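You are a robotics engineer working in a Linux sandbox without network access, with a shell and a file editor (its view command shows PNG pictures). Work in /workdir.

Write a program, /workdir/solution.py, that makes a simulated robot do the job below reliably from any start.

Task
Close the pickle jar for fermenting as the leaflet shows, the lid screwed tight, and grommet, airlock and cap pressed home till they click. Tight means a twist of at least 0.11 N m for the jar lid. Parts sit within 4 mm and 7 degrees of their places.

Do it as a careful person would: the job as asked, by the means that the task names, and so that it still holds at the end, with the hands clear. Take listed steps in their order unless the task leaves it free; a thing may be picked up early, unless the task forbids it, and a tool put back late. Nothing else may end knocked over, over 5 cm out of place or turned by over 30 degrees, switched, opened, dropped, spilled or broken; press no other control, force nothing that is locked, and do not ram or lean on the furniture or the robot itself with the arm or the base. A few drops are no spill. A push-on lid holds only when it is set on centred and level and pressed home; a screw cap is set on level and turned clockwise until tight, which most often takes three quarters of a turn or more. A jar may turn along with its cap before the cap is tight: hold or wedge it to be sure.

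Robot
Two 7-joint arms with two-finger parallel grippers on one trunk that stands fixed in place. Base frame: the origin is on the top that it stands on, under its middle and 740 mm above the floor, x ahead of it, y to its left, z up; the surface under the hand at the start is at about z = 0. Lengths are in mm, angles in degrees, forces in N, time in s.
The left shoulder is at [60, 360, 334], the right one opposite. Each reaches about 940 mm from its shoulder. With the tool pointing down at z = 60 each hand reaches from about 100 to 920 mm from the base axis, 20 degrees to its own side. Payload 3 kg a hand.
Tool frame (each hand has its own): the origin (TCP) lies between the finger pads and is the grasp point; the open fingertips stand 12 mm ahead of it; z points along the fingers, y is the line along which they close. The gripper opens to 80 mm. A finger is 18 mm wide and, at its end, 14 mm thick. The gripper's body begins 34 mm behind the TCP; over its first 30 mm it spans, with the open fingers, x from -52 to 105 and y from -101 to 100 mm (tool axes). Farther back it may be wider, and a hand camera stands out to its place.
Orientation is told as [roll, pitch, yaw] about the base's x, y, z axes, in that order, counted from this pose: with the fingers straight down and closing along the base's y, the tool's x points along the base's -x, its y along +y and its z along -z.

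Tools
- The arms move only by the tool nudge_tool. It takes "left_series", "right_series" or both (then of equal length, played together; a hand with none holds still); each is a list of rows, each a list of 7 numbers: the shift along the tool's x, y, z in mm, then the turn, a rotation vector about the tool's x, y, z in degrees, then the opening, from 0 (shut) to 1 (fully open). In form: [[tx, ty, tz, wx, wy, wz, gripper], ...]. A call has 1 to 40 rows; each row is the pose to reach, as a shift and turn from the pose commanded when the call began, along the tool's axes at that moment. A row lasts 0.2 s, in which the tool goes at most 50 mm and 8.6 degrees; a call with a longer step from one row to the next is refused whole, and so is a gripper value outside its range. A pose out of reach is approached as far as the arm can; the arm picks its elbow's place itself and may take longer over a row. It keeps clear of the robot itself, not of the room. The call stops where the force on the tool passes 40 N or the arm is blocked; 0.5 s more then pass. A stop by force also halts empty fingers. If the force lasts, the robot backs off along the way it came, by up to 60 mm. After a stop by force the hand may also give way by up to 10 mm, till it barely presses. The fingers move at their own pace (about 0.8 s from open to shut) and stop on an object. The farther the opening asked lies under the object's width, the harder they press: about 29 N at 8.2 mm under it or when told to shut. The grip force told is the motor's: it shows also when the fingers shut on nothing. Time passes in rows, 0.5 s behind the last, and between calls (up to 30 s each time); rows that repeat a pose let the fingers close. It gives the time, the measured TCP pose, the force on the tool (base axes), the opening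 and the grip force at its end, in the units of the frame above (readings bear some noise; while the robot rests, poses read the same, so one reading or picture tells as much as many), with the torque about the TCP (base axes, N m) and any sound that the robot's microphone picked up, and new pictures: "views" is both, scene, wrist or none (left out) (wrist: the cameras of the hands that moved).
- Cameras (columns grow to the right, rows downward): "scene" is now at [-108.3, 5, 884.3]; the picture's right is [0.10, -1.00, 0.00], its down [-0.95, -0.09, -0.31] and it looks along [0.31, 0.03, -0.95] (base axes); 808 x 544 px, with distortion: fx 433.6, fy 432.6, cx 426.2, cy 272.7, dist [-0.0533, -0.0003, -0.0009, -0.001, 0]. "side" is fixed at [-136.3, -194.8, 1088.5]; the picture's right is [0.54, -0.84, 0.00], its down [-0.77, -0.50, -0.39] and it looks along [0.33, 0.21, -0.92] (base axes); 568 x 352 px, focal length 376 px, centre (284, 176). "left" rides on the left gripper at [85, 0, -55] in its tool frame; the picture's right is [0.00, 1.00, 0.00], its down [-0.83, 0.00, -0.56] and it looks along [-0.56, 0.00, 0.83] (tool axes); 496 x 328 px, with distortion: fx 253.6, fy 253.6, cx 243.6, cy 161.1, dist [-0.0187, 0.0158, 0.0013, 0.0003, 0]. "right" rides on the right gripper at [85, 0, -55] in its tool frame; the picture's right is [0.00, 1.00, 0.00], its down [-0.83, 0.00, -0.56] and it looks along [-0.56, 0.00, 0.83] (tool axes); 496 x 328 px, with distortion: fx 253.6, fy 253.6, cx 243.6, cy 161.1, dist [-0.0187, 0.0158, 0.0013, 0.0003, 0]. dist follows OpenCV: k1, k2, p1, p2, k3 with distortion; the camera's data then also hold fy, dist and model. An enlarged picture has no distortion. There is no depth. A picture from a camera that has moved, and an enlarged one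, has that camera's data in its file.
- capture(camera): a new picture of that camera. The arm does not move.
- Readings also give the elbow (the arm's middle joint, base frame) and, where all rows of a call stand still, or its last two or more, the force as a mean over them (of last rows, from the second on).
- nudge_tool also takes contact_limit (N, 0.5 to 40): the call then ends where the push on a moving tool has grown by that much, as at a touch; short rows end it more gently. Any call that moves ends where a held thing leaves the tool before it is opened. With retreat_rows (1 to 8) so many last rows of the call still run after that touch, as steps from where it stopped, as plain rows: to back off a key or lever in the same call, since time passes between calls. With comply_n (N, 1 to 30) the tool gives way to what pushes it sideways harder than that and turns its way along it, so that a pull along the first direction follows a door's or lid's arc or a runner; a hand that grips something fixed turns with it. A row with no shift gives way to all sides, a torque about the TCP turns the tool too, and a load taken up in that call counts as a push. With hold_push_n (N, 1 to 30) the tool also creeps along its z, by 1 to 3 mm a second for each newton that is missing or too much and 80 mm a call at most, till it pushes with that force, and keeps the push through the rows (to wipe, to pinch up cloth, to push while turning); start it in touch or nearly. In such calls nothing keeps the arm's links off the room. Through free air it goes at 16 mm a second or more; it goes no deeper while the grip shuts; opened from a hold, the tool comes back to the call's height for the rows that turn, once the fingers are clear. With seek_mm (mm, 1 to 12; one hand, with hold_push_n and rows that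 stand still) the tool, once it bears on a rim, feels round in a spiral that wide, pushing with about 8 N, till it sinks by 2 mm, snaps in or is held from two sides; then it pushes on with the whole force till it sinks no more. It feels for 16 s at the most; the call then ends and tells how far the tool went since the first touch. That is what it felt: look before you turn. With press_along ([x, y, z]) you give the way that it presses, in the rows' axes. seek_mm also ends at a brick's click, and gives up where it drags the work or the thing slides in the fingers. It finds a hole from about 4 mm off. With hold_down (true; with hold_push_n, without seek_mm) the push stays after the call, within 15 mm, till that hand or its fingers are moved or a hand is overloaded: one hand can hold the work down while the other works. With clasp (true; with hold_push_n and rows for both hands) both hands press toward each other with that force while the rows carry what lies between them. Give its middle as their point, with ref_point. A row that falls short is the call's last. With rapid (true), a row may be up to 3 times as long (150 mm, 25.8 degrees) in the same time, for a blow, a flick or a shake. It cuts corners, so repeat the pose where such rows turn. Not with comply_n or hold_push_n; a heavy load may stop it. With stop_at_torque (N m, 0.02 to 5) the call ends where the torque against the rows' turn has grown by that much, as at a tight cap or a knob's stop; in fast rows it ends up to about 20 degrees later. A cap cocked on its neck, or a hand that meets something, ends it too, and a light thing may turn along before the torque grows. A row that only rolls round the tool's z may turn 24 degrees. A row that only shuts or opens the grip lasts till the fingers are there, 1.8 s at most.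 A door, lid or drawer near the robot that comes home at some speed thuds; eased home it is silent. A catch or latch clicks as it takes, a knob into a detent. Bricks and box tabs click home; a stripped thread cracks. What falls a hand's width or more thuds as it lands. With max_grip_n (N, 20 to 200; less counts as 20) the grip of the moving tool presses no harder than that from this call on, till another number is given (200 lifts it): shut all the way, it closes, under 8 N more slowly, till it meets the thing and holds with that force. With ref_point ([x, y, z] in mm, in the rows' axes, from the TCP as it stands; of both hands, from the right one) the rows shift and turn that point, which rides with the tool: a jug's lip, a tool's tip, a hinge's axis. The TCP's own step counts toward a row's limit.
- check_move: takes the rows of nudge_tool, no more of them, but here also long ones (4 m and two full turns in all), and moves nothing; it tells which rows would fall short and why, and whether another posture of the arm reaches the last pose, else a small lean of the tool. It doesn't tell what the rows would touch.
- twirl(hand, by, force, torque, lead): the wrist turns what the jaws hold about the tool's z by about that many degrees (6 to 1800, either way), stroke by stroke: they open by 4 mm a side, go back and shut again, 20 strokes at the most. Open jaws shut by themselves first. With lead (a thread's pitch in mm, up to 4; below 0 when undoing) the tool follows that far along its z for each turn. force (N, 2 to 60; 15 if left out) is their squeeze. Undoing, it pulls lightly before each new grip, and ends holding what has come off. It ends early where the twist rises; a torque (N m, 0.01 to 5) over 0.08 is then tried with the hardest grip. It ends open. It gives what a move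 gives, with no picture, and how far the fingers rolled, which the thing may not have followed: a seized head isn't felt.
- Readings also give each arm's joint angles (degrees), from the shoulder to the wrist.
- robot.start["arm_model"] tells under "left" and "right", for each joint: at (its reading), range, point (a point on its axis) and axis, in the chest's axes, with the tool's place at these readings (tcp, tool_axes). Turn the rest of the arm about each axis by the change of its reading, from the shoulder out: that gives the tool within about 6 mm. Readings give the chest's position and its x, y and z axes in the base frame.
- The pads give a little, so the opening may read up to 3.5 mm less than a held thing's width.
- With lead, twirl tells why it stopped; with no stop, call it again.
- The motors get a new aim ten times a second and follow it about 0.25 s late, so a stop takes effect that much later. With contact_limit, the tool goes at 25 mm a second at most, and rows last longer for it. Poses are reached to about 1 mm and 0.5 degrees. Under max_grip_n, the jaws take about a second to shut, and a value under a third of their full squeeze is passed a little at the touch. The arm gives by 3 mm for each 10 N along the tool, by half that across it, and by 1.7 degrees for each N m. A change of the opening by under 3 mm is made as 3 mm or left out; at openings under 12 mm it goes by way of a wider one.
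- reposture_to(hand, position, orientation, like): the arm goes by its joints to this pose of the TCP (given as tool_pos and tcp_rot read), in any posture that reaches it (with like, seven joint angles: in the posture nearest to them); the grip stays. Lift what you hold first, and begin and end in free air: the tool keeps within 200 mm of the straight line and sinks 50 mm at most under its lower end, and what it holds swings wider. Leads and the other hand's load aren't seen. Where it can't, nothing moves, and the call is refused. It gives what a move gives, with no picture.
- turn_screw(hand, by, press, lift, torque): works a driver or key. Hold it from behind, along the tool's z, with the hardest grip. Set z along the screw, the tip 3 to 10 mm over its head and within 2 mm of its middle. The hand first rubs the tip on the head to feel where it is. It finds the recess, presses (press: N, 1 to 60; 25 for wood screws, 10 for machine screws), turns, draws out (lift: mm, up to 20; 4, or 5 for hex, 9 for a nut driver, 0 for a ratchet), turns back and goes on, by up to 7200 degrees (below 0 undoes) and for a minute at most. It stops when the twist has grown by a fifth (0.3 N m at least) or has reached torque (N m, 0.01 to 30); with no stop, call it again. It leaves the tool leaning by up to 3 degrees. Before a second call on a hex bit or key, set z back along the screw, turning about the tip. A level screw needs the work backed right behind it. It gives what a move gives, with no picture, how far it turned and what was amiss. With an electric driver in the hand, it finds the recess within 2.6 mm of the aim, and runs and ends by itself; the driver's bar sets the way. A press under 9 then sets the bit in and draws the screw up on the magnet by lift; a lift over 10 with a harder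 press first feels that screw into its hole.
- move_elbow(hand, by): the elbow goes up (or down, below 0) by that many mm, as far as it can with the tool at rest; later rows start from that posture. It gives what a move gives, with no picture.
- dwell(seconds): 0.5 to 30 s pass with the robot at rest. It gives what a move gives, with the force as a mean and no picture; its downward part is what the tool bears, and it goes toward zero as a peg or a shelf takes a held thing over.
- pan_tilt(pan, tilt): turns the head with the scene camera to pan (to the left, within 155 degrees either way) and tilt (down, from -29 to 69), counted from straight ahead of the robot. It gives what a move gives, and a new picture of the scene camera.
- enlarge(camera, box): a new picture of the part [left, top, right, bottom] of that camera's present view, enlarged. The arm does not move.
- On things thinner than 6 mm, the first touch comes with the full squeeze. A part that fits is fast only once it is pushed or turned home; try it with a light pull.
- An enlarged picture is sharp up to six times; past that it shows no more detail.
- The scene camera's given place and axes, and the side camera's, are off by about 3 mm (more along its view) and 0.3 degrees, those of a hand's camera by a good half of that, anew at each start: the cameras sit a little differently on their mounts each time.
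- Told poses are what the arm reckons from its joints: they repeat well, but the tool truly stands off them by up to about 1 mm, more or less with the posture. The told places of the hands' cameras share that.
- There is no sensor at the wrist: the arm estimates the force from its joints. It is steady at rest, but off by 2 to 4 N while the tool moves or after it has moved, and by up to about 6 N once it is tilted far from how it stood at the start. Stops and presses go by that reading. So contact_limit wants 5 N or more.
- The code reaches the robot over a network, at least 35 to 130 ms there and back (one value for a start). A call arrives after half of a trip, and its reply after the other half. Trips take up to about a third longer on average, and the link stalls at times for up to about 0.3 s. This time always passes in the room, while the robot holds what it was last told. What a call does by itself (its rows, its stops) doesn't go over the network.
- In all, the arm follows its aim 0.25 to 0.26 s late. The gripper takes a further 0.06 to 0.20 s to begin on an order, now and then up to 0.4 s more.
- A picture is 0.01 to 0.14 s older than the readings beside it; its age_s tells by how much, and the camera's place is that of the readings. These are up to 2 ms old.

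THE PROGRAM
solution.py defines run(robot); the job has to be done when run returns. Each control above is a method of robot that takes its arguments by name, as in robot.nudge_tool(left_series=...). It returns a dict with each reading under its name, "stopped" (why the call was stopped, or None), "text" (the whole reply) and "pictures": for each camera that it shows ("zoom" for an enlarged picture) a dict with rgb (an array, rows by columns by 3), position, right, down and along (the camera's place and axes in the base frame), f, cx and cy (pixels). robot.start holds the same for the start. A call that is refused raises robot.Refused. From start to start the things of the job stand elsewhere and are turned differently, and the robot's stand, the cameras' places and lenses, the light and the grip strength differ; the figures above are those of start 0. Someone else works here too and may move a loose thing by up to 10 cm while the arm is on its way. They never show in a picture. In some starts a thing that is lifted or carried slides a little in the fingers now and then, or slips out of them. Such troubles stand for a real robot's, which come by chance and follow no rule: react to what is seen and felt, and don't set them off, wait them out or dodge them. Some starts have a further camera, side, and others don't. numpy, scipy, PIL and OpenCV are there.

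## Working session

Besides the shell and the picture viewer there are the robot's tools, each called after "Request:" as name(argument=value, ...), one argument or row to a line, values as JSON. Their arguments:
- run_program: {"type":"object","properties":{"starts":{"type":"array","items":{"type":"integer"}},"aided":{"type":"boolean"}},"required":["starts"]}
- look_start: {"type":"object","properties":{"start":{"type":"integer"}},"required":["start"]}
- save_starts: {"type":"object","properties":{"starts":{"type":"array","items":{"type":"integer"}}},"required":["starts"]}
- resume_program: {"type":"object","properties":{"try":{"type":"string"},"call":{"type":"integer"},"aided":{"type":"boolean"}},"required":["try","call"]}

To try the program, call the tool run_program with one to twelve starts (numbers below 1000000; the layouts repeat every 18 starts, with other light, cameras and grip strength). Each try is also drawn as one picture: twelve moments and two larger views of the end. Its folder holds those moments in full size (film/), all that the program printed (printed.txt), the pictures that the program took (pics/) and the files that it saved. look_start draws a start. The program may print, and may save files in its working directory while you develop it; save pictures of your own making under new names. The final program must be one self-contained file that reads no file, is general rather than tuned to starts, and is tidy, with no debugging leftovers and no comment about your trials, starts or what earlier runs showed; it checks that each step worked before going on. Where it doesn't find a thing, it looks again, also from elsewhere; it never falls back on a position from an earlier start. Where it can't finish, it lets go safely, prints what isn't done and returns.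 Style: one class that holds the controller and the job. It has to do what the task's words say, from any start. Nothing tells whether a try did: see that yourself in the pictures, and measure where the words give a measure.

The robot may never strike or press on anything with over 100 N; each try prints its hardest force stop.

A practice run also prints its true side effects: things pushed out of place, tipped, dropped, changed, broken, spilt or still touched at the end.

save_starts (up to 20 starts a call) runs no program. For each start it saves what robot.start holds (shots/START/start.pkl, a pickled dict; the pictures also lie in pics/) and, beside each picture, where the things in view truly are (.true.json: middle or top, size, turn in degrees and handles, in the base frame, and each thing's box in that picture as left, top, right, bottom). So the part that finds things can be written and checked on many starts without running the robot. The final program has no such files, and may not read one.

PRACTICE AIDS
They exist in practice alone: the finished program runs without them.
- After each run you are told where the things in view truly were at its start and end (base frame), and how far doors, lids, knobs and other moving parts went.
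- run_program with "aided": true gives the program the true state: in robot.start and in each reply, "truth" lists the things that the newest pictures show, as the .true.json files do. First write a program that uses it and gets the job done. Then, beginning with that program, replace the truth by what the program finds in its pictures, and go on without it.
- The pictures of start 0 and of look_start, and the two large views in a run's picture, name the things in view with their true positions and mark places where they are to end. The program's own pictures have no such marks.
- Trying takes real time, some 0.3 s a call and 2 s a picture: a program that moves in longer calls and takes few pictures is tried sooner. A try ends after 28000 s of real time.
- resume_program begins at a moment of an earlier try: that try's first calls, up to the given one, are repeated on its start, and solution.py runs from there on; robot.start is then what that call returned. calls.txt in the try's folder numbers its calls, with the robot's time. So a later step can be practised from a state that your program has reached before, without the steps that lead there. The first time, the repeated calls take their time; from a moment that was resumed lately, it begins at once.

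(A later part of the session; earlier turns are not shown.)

```bash
cd /workdir && cat src/c_kin.py src/d_move.py
```

```text
    # ------------------------------------------------------------------ arm model

    @staticmethod
    def rotation(roll, pitch, yaw):
        """The tool's axes for an orientation as the robot tells it."""
        return Rotation.from_euler("xyz", [roll, pitch, yaw], degrees=True).as_matrix() @ TOOL_DOWN

    @staticmethod
    def beads(start, end, radius):
        """A capsule as a row of balls, each x, y, z, radius."""
        count = 2 + int(np.linalg.norm(np.subtract(end, start)) / (0.8 * radius))
        return np.c_[np.linspace(start, end, count), np.full(count, radius)]

    def frames(self, joints):
        """The frames of the right arm's base, links and tool for each row of joint angles."""
        angles = np.radians(np.atleast_2d(joints) * JOINT_SIGN + JOINT_ZERO)
        frames = np.tile(np.eye(4), (len(angles), 9, 1, 1))
        frames[:, 0, :3, 3] = self.shoulder
        for i, (offset, length, twist) in enumerate(LINKS):
            c, s = np.cos(angles[:, i]), np.sin(angles[:, i])
            ct, st = np.cos(np.radians(twist)), np.sin(np.radians(twist))
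            link = frames[:, i + 1].copy()
            link[:, :3, 0] = np.c_[c, s * ct, s * st]
            link[:, :3, 1] = np.c_[-s, c * ct, c * st]
            link[:, :3, 2:] = [[0, offset], [-st, -length * st], [ct, length * ct]]
            frames[:, i + 1] = frames[:, i] @ link
        frames[:, 8] = frames[:, 7] @ [[-1, 0, 0, 0], [0, -1, 0, 0], [0, 0, 1, WRIST_TO_TCP], [0, 0, 0, 1]]
        return frames

    def tool_pose(self, hand, joints):
        """The tool's place and axes at these joint angles."""
        tool, flip = self.frames(joints)[0, 8], MIRROR[hand]
        return tool[:3, 3] * flip, tool[:3, :3] * np.outer(flip, flip)

    def follow(self, hand, joints, places, axes, rounds):
        """Brings each posture to its pose by least joint motion, as the robot does, and tells which arrive."""
        flip = MIRROR[hand]
        joints, places, axes = np.array(joints, float), places * flip, axes * np.outer(flip, flip)
        for _ in range(rounds):
            frames = self.frames(joints)
            tool = frames[:, 8]
            hinges = frames[:, 1:8, :3, 2] * JOINT_SIGN[:, None]
            levers = (tool[:, None, :3, 3] - frames[:, 1:8, :3, 3]) / 1000
            jacobian = np.concatenate([np.cross(hinges, levers), hinges], axis=2)
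            turn = Rotation.from_matrix(axes @ tool[:, :3, :3].transpose(0, 2, 1)).as_rotvec()
            error = np.c_[(places - tool[:, :3, 3]) / 1000, turn]
            gram = jacobian.transpose(0, 2, 1) @ jacobian + 1e-5 * np.eye(6)
            step = (jacobian @ np.linalg.solve(gram, error[..., None]))[..., 0]
            joints += np.degrees(step / np.maximum(1, np.abs(step).max(axis=1, keepdims=True) / 0.35))
        return joints, np.linalg.norm(error, axis=1) < 0.004

    def bulk(self, hand, joints):
        """The centres of the balls that stand for the arm, for each row of joint angles."""
        frames = self.frames(joints)[:, self.ball_frame]
        return (np.einsum("nbij,bj->nbi", frames[..., :3, :3], self.balls[:, :3]) + frames[..., :3, 3]) * MIRROR[hand]

    @staticmethod
    def gap(centres, radii, others, other_radii):
        """The least gap between two sets of balls, for each posture."""
        squares = (centres ** 2).sum(-1)[..., None] + (others ** 2).sum(-1)[..., None, :]
        squares = squares - 2 * centres @ np.swapaxes(others, -1, -2)
        return (np.sqrt(np.maximum(squares, 0)) - radii[:, None] - other_radii).min(axis=(1, 2))

    def room_gap(self, centres, radii, ignore=()):
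        """The least gap between balls and the things on the table, for each posture."""
        gaps = np.full(centres.shape[:2], 1000.0)
        for name, (place, axis) in self.things.items():
            if name in ignore:
                continue
            offset = centres - place
            radius, height = self.extent(name)
            along = offset @ axis
            across = np.linalg.norm(offset - along[..., None] * axis, axis=-1) - radius
            beyond = np.abs(along - height / 2) - height / 2
            gaps = np.minimum(gaps, np.hypot(np.maximum(across, 0), np.maximum(beyond, 0)))
        if self.leaflet is not None:
            x, y, heading = self.leaflet
            local = np.abs((centres - [x, y, 0]) @ Rotation.from_euler("z", heading, degrees=True).as_matrix()
                           - [0, 0, LEAFLET[2] / 2])
            local[..., 1] += 0.2 * np.clip(centres[..., 2], 0, LEAFLET[2])
            gaps = np.minimum(gaps, np.linalg.norm(np.maximum(local - np.divide(LEAFLET, 2), 0), axis=-1))
        return (gaps - radii).min(axis=1)

    def fixed_gap(self, centres, radii, ignore):
        """The least gap between balls and all that stands still: the arms' feet, the mast and the things."""
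        feet = np.hypot(centres[..., 0] - self.shoulder[0], np.abs(centres[..., 1]) + self.shoulder[1])
        feet = np.hypot(np.maximum(feet - FOOT_KEEP_OUT[0], 0), np.maximum(centres[..., 2] - FOOT_KEEP_OUT[1], 0))
        return np.min([(feet - radii).min(axis=1) * 2, self.gap(centres, radii, self.mast[:, :3], self.mast[:, 3]),
                       self.room_gap(centres, radii, ignore)], axis=0)

    def link_gap(self, hand, joints):
        """How far each posture keeps the links from the things, the arm off the table and the elbow from straight."""
        centres, radii, frame = self.bulk(hand, joints), self.balls[:, 3], self.ball_frame
        links = (frame >= 3) & (frame < 8)
        gap = self.room_gap(centres[:, links], radii[links])
        return np.min([np.maximum(gap - POSTURE_DOUBT, (gap - 5) / 3), joints[:, 3] - LEAST_BEND,
                       2 * (centres[..., 2] - radii)[:, frame >= 3].min(axis=1) - 6], axis=0)

    def clearance(self, hand, joints, other_joints, ignore=()):
        """How much room each posture leaves: to the joints' ends, the robot itself and the things about."""
        centres, radii, frame = self.bulk(hand, joints), self.balls[:, 3], self.ball_frame
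        other = self.bulk(self.other(hand), other_joints)[0]
        moving, far, near = frame >= 3, frame >= 6, frame <= 2
        padded = radii + np.take(KEEP_OUT, frame)
        between = np.minimum(centres[..., 0] - RAILINGS[0], RAILINGS[1] - centres[..., 0])
        margin = np.minimum(joints - self.joint_range[:, 0], self.joint_range[:, 1] - joints).min(axis=1)
        return np.min([
            4 * margin - 8,
            self.gap(centres[:, moving], radii[moving], other, padded),
            self.gap(centres[:, far], radii[far], centres[:, near], padded[near]),
            self.gap(centres[:, frame == 8], radii[frame == 8], centres[:, frame == 5], radii[frame == 5]) + 15,
            self.fixed_gap(centres[:, moving], radii[moving], ignore),
            self.link_gap(hand, joints),
            (centres[:, moving, 0] - radii[moving]).min(axis=1) - REAR_LIMIT + 20,
            (np.maximum(between, centres[..., 2] - RAILING_HEIGHT) - radii)[:, moving].min(axis=1),
            *(3 * np.abs(joints - dead_end)[:, :4].max(axis=1) - 24 for dead_end in self.dead_ends[hand]),
        ], axis=0)

    def load_gap(self, hand, joints, load, shifts, ignore):
        """How much room a part has, shifted so far from its pose, while the arm carries it in each posture."""
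        name, place, axis = load
        points = self.surface(name, place, axis)[::3] + shifts[:, None]
        radii, arm = np.zeros(points.shape[1]), self.ball_frame <= 4
        return np.min([self.gap(points, radii, self.bulk(hand, joints)[:, arm], self.balls[arm, 3]),
                       self.gap(points, radii, self.mast[:, :3], self.mast[:, 3]),
                       self.room_gap(points, radii, ignore) + 5], axis=0)

    @staticmethod
    def finger_balls(opening):
        return np.array([[x, side * (opening / 2 + 7 + flare), z, 7]
                         for side in (-1, 1) for x in (-3, 3) for z, flare in ((6, 0), (-8, 1), (-22, 8))])

    def hand_gap(self, places, axes, opening, ignore):
        """The room that the hand alone, with its fingers so far open, has at each pose."""
        body, fingers = ((places[:, None] + np.einsum("nij,bj->nbi", axes, balls[:, :3]), balls[:, 3])
                         for balls in (self.balls[self.ball_frame == 8], self.finger_balls(opening)))
        return np.min([self.fixed_gap(*fingers, ignore), self.fixed_gap(*body, set(ignore) - {"block"}),
                       2 * (body[0][..., 2] - body[1]).min(axis=1) - 6], axis=0)

    def postures(self, hand, places, axes):
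        """Several postures for each pose, with the elbow in different places, and the pose that each reaches."""
        swivels = np.arange(-90, 91, 30)
        index = np.repeat(np.arange(len(places)), len(swivels))
        reach = places[index] * MIRROR[hand] - self.shoulder
        bearing = np.degrees(np.arctan2(reach[:, 1], reach[:, 0]))
        yaw = np.degrees(np.arctan2(-axes[index, 0, 1], axes[index, 1, 1])) * MIRROR[hand][1]
        joints = np.tile([0.0, 25, 0, 125, 0, 30, 0], (len(index), 1))
        joints[:, 2] = np.tile(swivels, len(places))
        joints[:, 0], joints[:, 4], joints[:, 6] = bearing - joints[:, 2], -joints[:, 2] / 2, bearing - yaw
        joints, reached = self.follow(hand, joints, places[index], axes[index], 25)
        middle = self.joint_range.mean(axis=1)
        joints = (joints - middle + 180) % 360 - 180 + middle
        reached &= ((joints > self.joint_range[:, 0]) & (joints < self.joint_range[:, 1])).all(axis=1)
        return joints[reached], index[reached]

    def plan(self, hands, options, opening=0.0, ignore=(), load=None, wrist_spare=0.0):
        """Ranks ways of reaching one of the options (place, axes, cost, way out) from travel height.

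        Each plan names the hand, its posture at the top of the approach and how the other arm is parked.
        """
        places, axes, costs, ways_out = (np.array(column) for column in zip(*options))
        # Each further attempt favours other options, so that it sees and takes things from another side.
        costs = costs + np.random.default_rng(self.attempt).uniform(0, 12 * bool(self.attempt), len(costs))
        spare = self.hand_gap(places, axes, opening, ignore)
        usable = np.argsort(costs - np.minimum(spare, AMPLE) + 1e3 * (spare <= 0))[:min(150, (spare > 0).sum())]
        plans = []
        for hand in hands if len(usable) else ():
            joints, index = self.postures(hand, places[usable], axes[usable])
            wrist = np.abs(joints[:, 6] - self.joint_range[6].mean())
            joints, index, wrist = (a[wrist < 160 - wrist_spare] for a in (joints, usable[index], wrist))
            for heading in PARK_HEADINGS if len(index) else ():
                effort = costs[index] + 0.03 * np.abs(joints[:, 4]) + 0.01 * wrist
                effort = effort + (0 if self.parked[self.other(hand)] == heading else 3)
                room = np.minimum(self.clearance(hand, joints, np.array([-heading, *PARKED]), ignore), spare[index])
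                best = np.argsort(effort - np.minimum(room, AMPLE) + 1e3 * (room <= 0))[:min(14, (room > 0).sum())]
                if len(best):
                    plans += self.trace(hand, heading, joints[best], places[index[best]], axes[index[best]],
                                        ways_out[index[best]], room[best], effort[best], ignore, load)
        return sorted(plans, key=lambda plan: -plan["score"])

    def trace(self, hand, heading, joints, places, axes, ways_out, room, effort, ignore, load):
        """Follows each posture from its pose back up to travel height, straight or slanting."""
        slants = np.array([[0, 0, 0], [110, 0, 0], [0, 110, 0], [0, -110, 0], [-80, 0, 0]])
        pick = np.repeat(np.arange(len(joints)), len(slants))
        slants = np.tile(slants, (len(joints), 1))
        joints, places, axes, room = joints[pick], places[pick], axes[pick], room[pick]
        lifts, hovers = places + LIFT * UP, places + ways_out[pick]
        tops = hovers + slants
        tops[:, 2] = np.maximum(hovers[:, 2], TRAVEL_HEIGHT)
        parked = np.array([-heading, *PARKED])
        for stops in np.r_[np.linspace(lifts, hovers, 3), np.linspace(hovers, tops, 9)[1:]]:
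            joints, reached = self.follow(hand, joints, stops, axes, 3)
            room = np.where(reached, np.minimum(room, self.clearance(hand, joints, parked, ignore)), -1)
            if load:
                room = np.minimum(room, self.load_gap(hand, joints, load, stops - places, ignore))
        scores = np.minimum(room, AMPLE) - effort[pick] - 0.02 * np.linalg.norm(slants, axis=1)
        return [dict(hand=hand, park=heading, joints=joints[i], top=tops[i], hover=hovers[i], place=places[i],
                     axes=axes[i], room=room[i], score=scores[i]) for i in np.flatnonzero(room > 0)]

    # ------------------------------------------------------------------ motion

    def call(self, control, **arguments):
        """Runs one of the robot's controls and keeps its readings, and whether a part was heard to click or pop."""
        reply = getattr(self.robot, control)(**arguments)
        if "time" in reply and "left_tool_pos" in reply:
            self.reading = reply
        heard = " ".join(line for line in reply["text"].splitlines() if line.startswith("heard"))
        self.clicked |= "snap" in heard
        self.doubts += "pop" in heard
        return reply

    def pose(self, hand):
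        return np.array(self.reading[hand + "_tool_pos"]), self.rotation(*self.reading[hand + "_tcp_rot"])

    def joints(self, hand):
        return np.array(self.reading[hand + "_joint angles"])

    def row(self, hand, place, axes):
        """The shift and turn, along the tool's axes, that lead from the present pose to this one."""
        here, present = self.pose(hand)
        return np.r_[present.T @ (place - here), Rotation.from_matrix(present.T @ axes).as_rotvec(degrees=True)]

    def play(self, hand, rows, **options):
        """Plays rows of shift and turn at the present opening and gives the reason for a stop, if any."""
        series = [[*map(float, row), self.opening[hand] / FULL_OPENING] for row in rows]
        return self.call("nudge_tool", **{hand + "_series": series}, **options)["stopped"]

    def glide(self, hand, place, axes, pace=30.0, **options):
        """Goes in a straight line, easing in and out, and gives the reason for a stop, if any."""
        row = self.row(hand, place, axes)
        count = int(min(36, np.ceil(max(np.linalg.norm(row[:3]) / pace, np.linalg.norm(row[3:]) / 7, 1))))
        shares = np.linspace(0, 1, count + 1)[1:] if count < 4 else np.r_[np.arange(0.5, count) / count, 1]
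        return self.play(hand, np.outer(shares, row), **options)

    def move(self, hand, place, axes, pace=30.0, within=3.0, **options):
        """Goes to a pose through free air and makes sure that the tool is there."""
        for _ in range(4):
            miss = self.row(hand, place, axes)
            distance = np.linalg.norm(miss[:3])
            if distance < within and np.linalg.norm(miss[3:]) < max(within / 2, 0.5):
                return
            aim = place if distance > 2 else place + 0.35 * (self.pose(hand)[0] - place)
            stopped = self.glide(hand, aim, axes, pace, **options)
            if stopped:
                break
        if stopped or np.linalg.norm(self.pose(hand)[0] - place) > max(within, 3):
            raise self.blocked(hand, stopped)

    def blocked(self, hand, stopped):
        """Notes the arm's posture as one to plan round, and gives the error to raise."""
        self.dead_ends[hand].append(self.joints(hand))
        return RuntimeError(f"the {hand} hand does not get where it should ({stopped or 'out of reach'})")

    def grip(self, hand, opening, force=FULL_SQUEEZE):
        """Sets the fingers and waits for them; they shut gently, so as to jolt nothing, and only then squeeze."""
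        self.opening[hand] = float(np.clip(opening, 0, FULL_OPENING))
        self.play(hand, np.zeros((1 if opening else 3, 6)), max_grip_n=LIGHT_SQUEEZE)
        if not opening and force > LIGHT_SQUEEZE:
            self.play(hand, np.zeros((2, 6)), max_grip_n=force)

    def reposture(self, hand, joints):
        """Swings the arm, high above the table, into this posture."""
        place, axes = self.tool_pose(hand, joints)
        angles = Rotation.from_matrix(axes @ TOOL_DOWN).as_euler("xyz", degrees=True)
        try:
            stopped = self.call("reposture_to", hand=hand, position=place.tolist(), orientation=angles.tolist(),
                                like=np.asarray(joints, float).tolist())["stopped"]
        except self.robot.Refused:
            return False
        if stopped:
            raise RuntimeError(f"the {hand} arm was stopped on its way: {stopped}")
        return np.linalg.norm(self.pose(hand)[0] - place) < 10

    def rise(self, hand):
        """Takes the hand back up to travel height by the way that it came."""
        while self.way_back[hand]:
            place, axes = self.way_back[hand].pop()
            if place[2] > self.pose(hand)[0][2] - 2:
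                self.move(hand, place, axes, pace=40, within=8)
        place, axes = self.pose(hand)
        if place[2] < TRAVEL_HEIGHT - 15:
            self.move(hand, np.r_[place[:2], TRAVEL_HEIGHT], axes, within=8)

    def park(self, hand, heading):
        """Folds an arm up out of the other's way, facing that many degrees outward."""
        if self.parked[hand] != heading:
            self.rise(hand)
            self.parked[hand] = heading if self.reposture(hand, np.array([-heading, *PARKED])) else None
        return self.parked[hand] == heading

    def approach(self, plans):
        """Brings a hand to the top of the first plan whose way down the robot finds clear, and gives that plan."""
        distinct = []
        for plan in plans:
            if len(distinct) < 8 and not any(plan["park"] == known["park"]
                                             and np.abs(plan["joints"] - known["joints"]).max() < 8 for known in distinct):
                distinct.append(plan)
        for detour in (False, True):
            for plan in distinct[:4] if detour else distinct:
                hand = plan["hand"]
                self.rise(hand)
                if self.park(self.other(hand), plan["park"]) and (not detour or self.park(hand, PARK_HEADINGS[0])):
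                    self.parked[hand] = None
                    if self.reposture(hand, plan["joints"]) and self.reachable(hand, self.waypoints(plan), plan["axes"]):
                        self.way_back[hand] = [(plan["top"], plan["axes"])]
                        return plan
        return None

    @staticmethod
    def waypoints(plan):
        return [plan["hover"], plan["place"] + LIFT * UP, plan["place"]]

    def way_clear(self, hand, places, axes):
        """Whether the arm, as it will move from its present posture, stays clear on its way through these places."""
        corners, postures = [self.pose(hand)[0], *places], [self.joints(hand)[None]]
        for start, end in zip(corners, corners[1:]):
            for stop in np.linspace(start, end, 2 + int(np.linalg.norm(end - start) / 10))[1:]:
                postures.append(self.follow(hand, postures[-1], stop[None], axes[None], 3)[0])
        return self.link_gap(hand, np.vstack(postures)).min() > -0.5

    def reachable(self, hand, places, axes):
        """Whether the robot can take the hand through these places."""
        rows = [[*map(float, self.row(hand, place, axes)), self.opening[hand] / FULL_OPENING] for place in places]
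        return (self.way_clear(hand, places, axes)
                and "fall short" not in self.call("check_move", **{hand + "_series": rows})["text"])

    def descend(self, hand, place, axes, **options):
        """Moves to a lower pose and notes it for the way back."""
        self.move(hand, place, axes, **options)
        self.way_back[hand].append((np.array(place), axes))
```

```bash
cd /workdir && cat src/e_vision.py src/f_shapes.py; cat devlog.py e.py mk.sh mkres.py
```

```text
    # ------------------------------------------------------------------ seeing edges

    @staticmethod
    def project(picture, points):
        """The pixels at which points show in a picture, and their depths."""
        local = (points - picture["position"]) @ np.array([picture["right"], picture["down"], picture["along"]]).T
        x, y = np.moveaxis(np.clip(local[..., :2] / np.maximum(local[..., 2:], 1), -1.6, 1.6), -1, 0)
        if "dist" in picture:
            k1, k2, p1, p2, k3 = picture["dist"]
            r2 = x * x + y * y
            gain = 1 + r2 * (k1 + r2 * (k2 + r2 * k3))
            x, y = (x * gain + 2 * p1 * x * y + p2 * (r2 + 2 * x * x),
                    y * gain + 2 * p2 * x * y + p1 * (r2 + 2 * y * y))
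        pixels = np.stack([picture["f"] * x + picture["cx"], picture.get("fy", picture["f"]) * y + picture["cy"]], -1)
        return pixels, local[..., 2]

    @staticmethod
    def sample(image, pixels):
        """The image's values at these pixels; zero outside it."""
        flat = pixels.reshape(-1, 2).astype(np.float32) - PIXEL_MIDDLE
        padded = np.resize(flat, (-(-len(flat) // 1024), 1024, 2))
        values = cv2.remap(image, padded, None, cv2.INTER_LINEAR).reshape(-1, *image.shape[2:])
        return values[:len(flat)].reshape(pixels.shape[:-1] + image.shape[2:])

    @staticmethod
    def edges(picture, blur):
        """The strength and direction of the colour edges, blurred by so many pixels, as a structure tensor."""
        image = cv2.GaussianBlur(picture["rgb"].astype(np.float32), (0, 0), blur)
        grey = image.mean(axis=2, keepdims=True)
        level = cv2.GaussianBlur(grey, (0, 0), 5 * blur)[..., None] + 20
        image = np.dstack([grey, 2 * (image - grey)])
        across, down = (cv2.Sobel(image, cv2.CV_32F, *order) * 0.31 * blur / level for order in ((1, 0), (0, 1)))
        return np.dstack([(across * across).sum(2), (across * down).sum(2), (down * down).sum(2)])

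    def support(self, picture, edges, points, tangents):
        """How clearly, from 0 to 1, the picture shows an edge along the tangent at each point."""
        pixels = self.project(picture, points)[0]
        u, v = np.moveaxis(self.project(picture, points + 0.1 * tangents)[0] - pixels, -1, 0)
        uu, uv, vv = np.moveaxis(self.sample(edges, pixels), -1, 0)
        across = np.maximum((uu * v * v - 2 * uv * u * v + vv * u * u) / (u * u + v * v + 1e-12), 0)
        strength = np.maximum(np.sqrt(across) - 2 * np.sqrt(np.maximum(uu + vv - across, 0)), 0)
        return strength / (strength + FAINT_EDGE)

    @staticmethod
    def lattice(spans, step):
        """All shifts within these spans, one step apart."""
        lines = [np.arange(-(span // step), span // step + 0.5) * step for span in spans]
        return np.stack(np.meshgrid(*lines, indexing="ij"), -1).reshape(-1, len(spans))

    def climb(self, rate, best, step, finest):
        """Climbs from the given values to where the rating is highest, in ever smaller steps."""
        moves = self.lattice(np.ones(len(best)), 1)
        for _ in range(40):
            ratings = rate(best + step * moves)
            best = best + step * moves[ratings.argmax()]
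            if not moves[ratings.argmax()].any():
                step /= 2
                if step < finest:
                    break
        return best, ratings.max()

    def calibrate(self, hand, picture):
        """Finds a hand camera's true place on its gripper from the dark-to-bright edges of the open fingers."""
        place, axes = self.pose(hand)
        half = round(self.reading[hand + "_width"]) / 2
        line = np.vstack([np.linspace(*edge, 16) for edge in FINGER_EDGES])
        dark, bright = (np.vstack([(line + [0, half + aside, 0]) * [1, side, 1] for side in (-1, 1)])
                        for aside in (-0.4, 0.4))
        grey = cv2.GaussianBlur(picture["rgb"].astype(np.float32).mean(axis=2), (0, 0), 0.8)

        def rate(shifts):
            pad, finger = (self.sample(grey, self.project(picture, place + (points - shifts[:, None]) @ axes.T)[0])
                           for points in (dark, bright))
            return np.sqrt(np.maximum(finger - pad, 0)).mean(axis=1)

        shifts = self.lattice((7, 7, 7), 0.5)
        shift = self.climb(rate, shifts[rate(shifts).argmax()], 0.25, 0.03)[0]
        self.mounts[hand] = {key: np.asarray(picture[key]) @ axes for key in ("right", "down", "along")}
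        self.mounts[hand]["position"] = (picture["position"] - place) @ axes + shift

    def mounted(self, hand, picture):
        """A hand camera's picture with its calibrated place and the fingers that show in it."""
        place, axes = self.pose(hand)
        picture = dict(picture, **{key: axes @ vector for key, vector in self.mounts[hand].items()})
        return dict(picture, position=place + picture["position"], hand=(place, axes, self.reading[hand + "_width"]))

    # ------------------------------------------------------------------ fitting shapes

    @staticmethod
    def extent(name):
        """A thing's radius and height."""
        return max(body[0] for body in SHAPES[name][0]), SHAPES[name][0][-1][2]

    @staticmethod
    def unit(vector):
        return vector / np.maximum(np.linalg.norm(vector, axis=-1, keepdims=True), 1e-9)

    @staticmethod
    def surface(name, place, axis, margin=0.0):
        """Points all over a thing's mantle."""
        turn = np.radians(np.arange(0, 360, 18))
        rim = np.c_[np.cos(turn), np.sin(turn)] @ np.linalg.svd(axis[None])[2][1:]
        return np.vstack([place + height * axis + (radius + margin) * rim
                          for radius, *ends in SHAPES[name][0] for height in np.linspace(*ends, 4)])

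    @staticmethod
    def behind(name, place, axis, points, eye):
        """Which of the points a thing hides from the eye."""
        along, rise = (points - place) @ axis, (eye - points) @ axis + 1e-9
        start = points - place - along[..., None] * axis
        drift = eye - points - rise[..., None] * axis
        nearest = -(start * drift).sum(-1) / ((drift * drift).sum(-1) + 1e-9)
        hidden = np.zeros(along.shape, bool)
        for radius, low, high in SHAPES[name][0]:
            enter, leave = np.clip(np.sort([(low + 0.3 - along) / rise, (high - 0.3 - along) / rise], axis=0), 0, 1)
            passing = start + np.clip(nearest, enter, leave)[..., None] * drift
            hidden |= (leave > enter) & (np.linalg.norm(passing, axis=-1) < radius - 0.3)
        return hidden

    def behind_fingers(self, picture, points):
        """Which of the points the fingers hide from their hand's camera."""
        place, axes, width = picture["hand"]
        eye, local = (picture["position"] - place) @ axes, (points - place) @ axes
        hidden = np.zeros(points.shape[:-1], bool)
        for box in FINGER_BOXES:
            for side in (-1, 1):
                corners = np.add(box, [0, width / 2, 0]) * [1, side, 1]
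                enter, leave = np.sort([(corner - local) / (eye - local + 1e-9) for corner in corners], axis=0)
                hidden |= np.maximum(enter.max(-1), 0) < leave.min(-1)
        return hidden

    def outline(self, name, place, axis, picture, others=()):
        """Points on those edges of a thing that the picture can show, and the edges' directions there."""
        eye = picture["position"]
        aside = self.unit(np.cross(axis, eye - place + 1e-6))
        toward = np.cross(aside, axis)
        bodies, marks = SHAPES[name]
        points, tangents = [], []
        for radius, low, high in bodies:
            lean = min(radius / ((eye - place) @ toward), 1)
            heights = np.arange(low + 1.5, high, 3)[:, None]
            for side in (-1, 1) if lean < 0.9 else ():
                points.append(place + heights * axis + radius * (lean * toward + side * np.sqrt(1 - lean ** 2) * aside))
                tangents.append(np.tile(axis, (len(heights), 1)))
        for radius, height in [(radius, end) for radius, *ends in bodies for end in ends] + marks:
            turn = np.linspace(0, 2 * np.pi, int(30 + radius), endpoint=False)[:, None]
            points.append(place + height * axis + radius * (np.cos(turn) * toward + np.sin(turn) * aside))
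            tangents.append(np.cos(turn) * aside - np.sin(turn) * toward)
        opaque = sum(map(len, points[:-len(marks)] if name == "jar" else points))
        points, tangents = np.vstack(points), np.vstack(tangents)
        pixels = self.project(picture, points)[0]
        seen = ((pixels > 3) & (pixels < np.array(picture["rgb"].shape[1::-1]) - 3)).all(axis=1)
        seen[:opaque] &= ~self.behind(name, place, axis, points[:opaque], eye)
        for solid in others:
            seen &= ~self.behind(*solid, points, eye)
        if "hand" in picture:
            seen &= ~self.behind_fingers(picture, points)
        return points[seen], tangents[seen]

    def fit(self, picture, name, place, axis, freedoms, spans, others=(), trust=0.0):
        """Fits a thing's outline to the picture's edges; gives its place, its axis and how well it fits.

        Each freedom is a shift and a turn about the thing's middle, of about a millimetre, searched within its span.
        The given pose is kept unless another fits better by about as much as it is trusted.
        """
        freedoms, spans = np.array(freedoms, float), np.array(spans, float)
        half = self.extent(name)[1] / 2
        scale = picture["f"] / self.project(picture, place + half * axis)[1]
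        step = max(1 / scale, (np.prod(2 * spans) / 2500) ** (1 / len(spans)))
        moves, moved_so_far, quality = self.lattice(spans, step), 0.0, 0.0
        for blur in (max(0.7 * step * scale, 1.2), 2.0, 1.2):
            points, tangents = self.outline(name, place, axis, picture, others)
            if len(points) < 25:
                return place, axis, 0.0
            edges, middle = self.edges(picture, blur), place + half * axis

            def rate(values):
                shifts = values @ freedoms
                turns = Rotation.from_rotvec(shifts[:, 3:]).as_matrix().transpose(0, 2, 1)
                moved = (points - middle) @ turns + middle + shifts[:, None, :3]
                far = ((moved_so_far + values) ** 2).sum(axis=1)
                return self.support(picture, edges, moved, tangents @ turns).mean(axis=1) + trust * 4 / (far + 4)

            best, quality = self.climb(rate, moves[rate(moves).argmax()], 0.5 * blur / scale, 0.1 * blur / scale)
            axis = Rotation.from_rotvec((best @ freedoms)[3:]).apply(axis)
            place = middle + (best @ freedoms)[:3] - half * axis
            moves, moved_so_far = self.lattice(np.ones(len(spans)) * 2, 1) * 0.5 * blur / scale, moved_so_far + best
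        return place, axis, quality - trust * 4 / (moved_so_far @ moved_so_far + 4)

import pickle, time, traceback, sys
LOG=open('log.txt','w',buffering=1)
def log(*a): print(*a,file=LOG)
def r1(v): return np.round(np.asarray(v,float),1).tolist()
class Logged(PickleJarRobot):
    T={}; heard=[]; n=0; npic=0
    def call(self, control, **a):
        try: r=PickleJarRobot.call(self,control,**a)
        except self.robot.Refused as e:
            log('   REFUSED',control,str(e)[:150]); raise
        self.n+=1
        if 'truth' in r: self.T=dict(self.T,**{t['name'].split()[-1]:t for t in r['truth']})
        h=a.get('hand') or ('left' if 'left_series' in a else 'right')
        ex=[x[x.find("):")+1:][:110] for x in r['text'].split('\n') if not x.startswith(('left_','right_','time','chest','head','stops so','every row','truth')) and 'joints allow' not in x]
        self.heard+=[x[7:] for x in ex if x.startswith('heard')]+[x[7:] for x in r['text'].split('\n') if x.startswith('heard')][:0]
        ex=[x for x in ex if 'hardest press' not in x]
        if control in('enlarge','capture'): return r
        if control=='check_move':
            if ex: log('   check',ex)
            return r
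        o={k:v for k,v in a.items() if k not in('left_series','right_series','hand','position','orientation','like')}
        log('%6.1f %s %s'%(r['time'],control[:5],h[0]),r[h+'_tool_pos'],r[h+'_tcp_rot'],'F',r[h+'_force'],'Mz',r[h+'_moment'][2],'w',r[h+'_width'],r[h+'_grip_force'],np.round(r[h+'_joint angles']).astype(int).tolist() if r.get('stopped') and 'asked' not in r['stopped'] else '',o or '',ex or '')
        return r
    def err(self,name,place,axis):
        t=self.T.get(name)
        if not t: return ''
        return 'err %s tilt %s'%(r1(place+axis*t['size'][2]/2*(1 if t['tilt']<20 else 1)-t['centre']),t['tilt'])
    def fit(self,picture,name,place,axis,freedoms,spans,others=(),trust=0.):
        out=PickleJarRobot.fit(self,picture,name,place,axis,freedoms,spans,others,trust)
        self.npic+=1
        pickle.dump(dict(picture=picture,name=name,place=place,axis=axis,freedoms=freedoms,spans=spans,others=others,out=out,truth=self.T),open('fit%03d_%s.pkl'%(self.npic,name),'wb'))
        log('   FIT%03d %s %s moved %s lean %.1f q %.2f'%(self.npic,name,r1(out[0]),r1(out[0]-place),np.degrees(np.arccos(min(1,out[1][2]))),out[2]),self.err(name,*out[:2]))
        return out
    def look(self,cameras):
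        V=PickleJarRobot.look(self,cameras)
        for v in V:
            self.npic+=1
            pickle.dump(dict(view={k:x for k,x in v.items() if k not in('colour','cover')},reading={k:x for k,x in self.reading.items() if k not in('pictures','truth')},things=dict(self.things),held=self.held,done=list(self.done),leaflet=self.leaflet,truth=self.T),open('view%03d.pkl'%self.npic,'wb'))
        return V
    def look_round(self,name,spot):
        V=PickleJarRobot.look_round(self,name,spot); self.npic+=1
        pickle.dump(dict(views=[{k:x for k,x in v.items() if k not in('colour',)} for v in V],name=name,spot=spot,things=dict(self.things),leaflet=self.leaflet,truth=self.T),open('round%03d_%s.pkl'%(self.npic,name),'wb'))
        return V
    def fit_silhouette(self,views,name,centre):
        out=PickleJarRobot.fit_silhouette(self,views,name,centre); log('   SIL%03d'%self.npic,name,len(views),'views',r1(centre),r1(out[0]),'tilt %.0f q %.2f'%(self.angle(out[1],UP),out[2])); return out
    def end_light(self,views,name,c,o):
        x=PickleJarRobot.end_light(self,views,name,c,o); log('   END',r1(o),'%.2f'%x); return x
    def locate(self,name,near):
        ok=PickleJarRobot.locate(self,name,near); t=self.T.get(name,{})
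        log('   LOCATE',name,ok,r1(near),*(('tilt %.0f'%self.angle(self.things[name][1],UP),self.err(name,*self.things[name])) if ok else (t.get('centre'),t.get('tilt')))); return ok
    def bring_foot(self,foot,within,lean=0.):
        if lean or self.angle(self.held[3],-UP)>8: log('   SLANT %.0f lean %d'%(self.angle(self.held[3],-UP),lean))
        return PickleJarRobot.bring_foot(self,foot,within,lean)
    def search(self,views,name,*a,**k):
        out=PickleJarRobot.search(self,views,name,*a,**k)
        was=self.things.get(name)
        if len(views)>1 or (out[1]>0.3 and was is not None and np.linalg.norm((out[0]-was[0])[:2])>15): log('   search',name,len(views),r1(out[0]),'%.2f'%out[1],self.err(name,out[0],UP))
        return out
    def way_clear(self,*a):
        ok=PickleJarRobot.way_clear(self,*a)
        if not ok: log('   WAY not clear')
        return ok
    def approach(self,plans):
        p=PickleJarRobot.approach(self,plans)
        if plans: log('   plan',p and (p['hand'],'park',p['park'],'room',round(p['room']),r1(p['joints'])))
        return p
def traced(n):
    f=getattr(Logged,n)
    def g(self,*a,**k):
        log('==',n,*[x for x in a if isinstance(x,str)])
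        try: return f(self,*a,**k)
        except Exception as e:
            log('!!',n,repr(e)[:200]); raise
    setattr(Logged,n,g)
for n in "survey pick_up set_down insert mount screw_lid recover tamp tug secure inspect retire".split():
    if hasattr(Logged,n): traced(n)
_rec=Logged.recover; Logged.tries=[]
def _r(self,name): self.tries.append(name); return _rec(self,name)
Logged.recover=_r
def run(robot):
    j=Logged(robot); t0=time.time()
    try: j.run()
    except Exception: log(traceback.format_exc()); print(traceback.format_exc()[-300:])
    print('real',round(time.time()-t0),'attempts',j.tries,"|".join(j.heard))
python3 - "$1" <<'G'
import lib,sys
open('solution.py','w').write(lib.build()+open('devlog.py').read()+open(sys.argv[1] or 'e.py').read())
G
"""mkres.py TRY FITPKL EXPERIMENT: dev build for resume_program with the hand cameras' mounts taken from that try."""
import sys,glob,pickle,re,numpy as np,lib
r,exp=sys.argv[1:3]; mounts={}
for f in sorted(glob.glob(f'runs/{r}/fit*.pkl')):
    p=pickle.load(open(f,'rb'))['picture']
    if 'hand' in p:
        place,axes,_=p['hand']; m={k:(np.asarray(p[k])@axes) for k in('right','down','along')}; m['position']=(p['position']-place)@axes
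        if abs(np.linalg.norm(m['right'])-1)<1e-3: mounts[tuple(np.round(m['position'],2))]=m
hands={}
log=open(f'runs/{r}/log.txt').read().splitlines(); h=None
for l in log:
    m=re.match(r'\s*[\d.]+ \w+ ([lr]) ',l)
    if m: h={'l':'left','r':'right'}[m.group(1)]
    m=re.match(r'\s*FIT(\d+) (\w+)',l)
    if m and h not in hands and m.group(2)!='grommet':
        p=pickle.load(open(f'runs/{r}/fit{m.group(1)}_{m.group(2)}.pkl','rb'))['picture']; place,axes,_=p['hand']
        hands[h]={k:(np.asarray(p[k])@axes).tolist() for k in('right','down','along')}; hands[h]['position']=((p['position']-place)@axes).tolist()
S=lib.load(int(r.split('start')[1])%18)
cams={h:{k:(v if not isinstance(v,np.ndarray) else v.tolist()) for k,v in S['pictures'][h].items() if k!='rgb'} for h in('left','right')}
pre=f'''
MOUNTS={hands!r}
MODEL={S['arm_model']!r}
CAMS={cams!r}
class Proxy:
    def __init__(s,r):
        s.r=r; s.start=dict(r.start,arm_model=MODEL,pictures={{h:dict({{k:np.array(v) if isinstance(v,list) else v for k,v in c.items()}},rgb=np.zeros((328,496,3),np.uint8)) for h,c in CAMS.items()}})
    def __getattr__(s,k): return getattr(s.r,k)
def resumed(robot,cls):
    j=cls(Proxy(robot)); j.mounts={{h:{{k:np.array(v) for k,v in m.items()}} for h,m in MOUNTS.items()}}; return j
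'''
open('solution.py','w').write(lib.build()+open('devlog.py').read()+pre+open(exp).read())
```

```bash
cd /workdir && ls runs | tail -15; grep -n "==\|!!\|heard\|search" runs/042_start75/log.txt | cut -c1-200 | head -70; cat x2.py | head -40
```

```text
039_start64
040_start64
041_start64
042_start67
042_start68
042_start69
042_start70
042_start71
042_start72
042_start73
042_start74
042_start75
042_start76
042_start77
042_start78
1:== survey
9:   search jar 4 [140.0, 40.0, 0.0] 0.31 err [0.0, -8.0, 0.0] tilt 0
10:   search jar 4 [140.0, 40.0, 0.0] 0.38 err [0.0, -8.0, 0.0] tilt 0
11:   search lid 4 [16.0, 196.0, 0.0] 0.66 err [3.0, -1.0, 0.0] tilt 0
12:   search weight 4 [188.0, -184.0, 0.0] 0.71 err [3.0, -1.0, -0.5] tilt 0
13:   search press 4 [248.0, 176.0, 0.0] 0.70 err [0.0, -1.0, 0.0] tilt 0
14:   search cap 4 [60.0, -162.5, 0.0] 0.64 err [2.0, 0.5, -0.5] tilt 0
15:   search bell 4 [257.5, 335.0, 0.0] 0.56 err [1.5, 2.0, -0.5] tilt 0
16:   search grommet 4 [285.0, -107.5, 19.0] 0.55 err [3.0, -0.5, -0.5] tilt 0
17:   search airlock 4 [310.0, -165.0, 8.0] 0.63 err [3.0, -1.0, 0.0] tilt 0
18:== mount press
19:== pick_up press
34:== insert press
39:   search jar 1 [135.0, 55.0, 0.0] 0.53 err [-5.0, 7.0, 0.0] tilt 0
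55:== inspect right press
57:== mount weight
58:== pick_up weight
74:== insert weight
93:!! insert RuntimeError('the weight is not in the left hand')
94:!! mount RuntimeError('the weight is not in the left hand')
95:== recover weight
99:== survey
104:   search jar 4 [158.4, -0.8, 0.0] 0.17 err [18.4, -48.8, 0.0] tilt 0
105:   search lid 4 [16.0, 196.0, 0.0] 0.64 err [3.0, -1.0, 0.0] tilt 0
106:   search weight 4 [56.0, 284.0, 0.0] 0.13 err [-84.0, 237.0, -127.5] tilt 0
107:   search cap 4 [60.0, -162.5, 0.0] 0.65 err [2.0, 0.5, -0.5] tilt 0
108:   search bell 4 [257.5, 335.0, 0.0] 0.56 err [1.5, 2.0, -0.5] tilt 0
109:   search grommet 4 [285.0, -105.0, 19.0] 0.55 err [3.0, 2.0, -0.5] tilt 0
110:   search airlock 4 [310.0, -162.5, 8.0] 0.62 err [3.0, 1.5, 0.0] tilt 0
113:   search jar 7 [166.4, -16.8, 0.0] 0.20 err [26.4, -64.8, 0.0] tilt 0
114:   search lid 7 [16.0, 200.0, 0.0] 0.54 err [3.0, 3.0, 0.0] tilt 0
115:   search weight 7 [60.0, 292.0, 0.0] 0.18 err [-80.0, 245.0, -127.5] tilt 0
116:   search cap 7 [60.0, -162.5, 0.0] 0.63 err [2.0, 0.5, -0.5] tilt 0
117:   search bell 7 [257.5, 335.0, 0.0] 0.57 err [1.5, 2.0, -0.5] tilt 0
118:   search grommet 7 [285.0, -105.0, 19.0] 0.56 err [3.0, 2.0, -0.5] tilt 0
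119:   search airlock 7 [310.0, -162.5, 8.0] 0.68 err [3.0, 1.5, 0.0] tilt 0
123:   search jar 10 [169.4, -17.8, 0.0] 0.20 err [29.4, -65.8, 0.0] tilt 0
124:   search lid 10 [16.0, 200.0, 0.0] 0.51 err [3.0, 3.0, 0.0] tilt 0
125:   search weight 10 [60.0, 292.0, 0.0] 0.18 err [-80.0, 245.0, -127.5] tilt 0
126:   search cap 10 [60.0, -160.0, 0.0] 0.61 err [2.0, 3.0, -0.5] tilt 0
127:   search bell 10 [257.5, 335.0, 0.0] 0.55 err [1.5, 2.0, -0.5] tilt 0
128:   search grommet 10 [285.0, -105.0, 19.0] 0.56 err [3.0, 2.0, -0.5] tilt 0
129:   search airlock 10 [310.0, -162.5, 8.0] 0.65 err [3.0, 1.5, 0.0] tilt 0
132:   search jar 13 [168.4, -18.8, 0.0] 0.19 err [28.4, -66.8, 0.0] tilt 0
133:   search lid 13 [16.0, 200.0, 0.0] 0.52 err [3.0, 3.0, 0.0] tilt 0
134:   search weight 13 [60.0, 292.0, 0.0] 0.19 err [-80.0, 245.0, -127.5] tilt 0
135:   search cap 13 [60.0, -160.0, 0.0] 0.63 err [2.0, 3.0, -0.5] tilt 0
136:   search bell 13 [257.5, 335.0, 0.0] 0.56 err [1.5, 2.0, -0.5] tilt 0
137:   search grommet 13 [285.0, -105.0, 19.0] 0.56 err [3.0, 2.0, -0.5] tilt 0
138:   search airlock 13 [310.0, -162.5, 8.0] 0.63 err [3.0, 1.5, 0.0] tilt 0
142:   search jar 16 [167.4, -19.8, 0.0] 0.21 err [27.4, -67.8, 0.0] tilt 0
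143:   search lid 16 [16.0, 200.0, 0.0] 0.51 err [3.0, 3.0, 0.0] tilt 0
144:   search weight 16 [60.0, 292.0, 0.0] 0.19 err [-80.0, 245.0, -127.5] tilt 0
145:   search cap 16 [62.5, -160.0, 0.0] 0.63 err [4.5, 3.0, -0.5] tilt 0
146:   search bell 16 [257.5, 335.0, 0.0] 0.56 err [1.5, 2.0, -0.5] tilt 0
147:   search grommet 16 [285.0, -105.0, 19.0] 0.55 err [3.0, 2.0, -0.5] tilt 0
148:   search airlock 16 [310.0, -162.5, 8.0] 0.64 err [3.0, 1.5, 0.0] tilt 0
149:!! survey RuntimeError('this was not found: weight')
150:!! recover RuntimeError('this was not found: weight')
151:== recover weight
152:== survey
157:   search jar 4 [158.4, -0.8, 0.0] 0.17 err [18.4, -48.8, 0.0] tilt 0
158:   search lid 4 [16.0, 196.0, 0.0] 0.57 err [3.0, -1.0, 0.0] tilt 0
159:   search weight 4 [60.0, 288.0, 0.0] 0.16 err [-80.0, 241.0, -127.5] tilt 0
160:   search cap 4 [60.0, -162.5, 0.0] 0.64 err [2.0, 0.5, -0.5] tilt 0
161:   search bell 4 [257.5, 335.0, 0.0] 0.56 err [1.5, 2.0, -0.5] tilt 0
162:   search grommet 4 [285.0, -105.0, 19.0] 0.55 err [3.0, 2.0, -0.5] tilt 0
163:   search airlock 4 [310.0, -162.5, 8.0] 0.62 err [3.0, 1.5, 0.0] tilt 0
166:   search jar 7 [166.4, -16.8, 0.0] 0.20 err [26.4, -64.8, 0.0] tilt 0
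167:   search lid 7 [16.0, 200.0, 0.0] 0.54 err [3.0, 3.0, 0.0] tilt 0
class Ex(Logged):
    def see(s,tag,h='right'):
        T={t['name'].split()[-1]:t for t in s.robot.capture(camera='scene').get('truth',[])}
        if 'press' not in T: T.update({t['name'].split()[-1]:t for t in s.robot.capture(camera=h).get('truth',[])})
        f=lambda k:'%d %d y%d'%(*T[k]['centre'][:2],T[k]['yaw'])+(' t%s'%T[k]['tilt'] if T[k]['tilt'] else '') if k in T else '?'
        print(tag,*s.reading[h+'_tool_pos'],'F',*np.round(s.reading[h+'_force']).astype(int),'|',f('jar'),'|',f('press'))
    def grip_lid(s,*a):
        Logged.grip_lid(s,*a); s.see('grip')
    def twist(s,*a):
        o=Logged.twist(s,*a); s.see('twist %d'%o[0]); return o
    def let_go(s,*a):
        Logged.let_go(s,*a); s.see('free')
def run(robot):
    j=resumed(robot,Ex); j.opening['right']=0.
    j.things={'jar':(np.array([147.7,-9.4,0]),UP),'press':(np.array([147.7,-9.4,125]),UP),'weight':(np.array([147.7,-9.4,128]),UP),'lid':(np.array([147.7,-9.4,157]),UP)}
    j.stack=['press','weight','lid']; j.held=('right','lid',np.array([0,0,31.6]),-UP)
    j.screw_lid('right')
```

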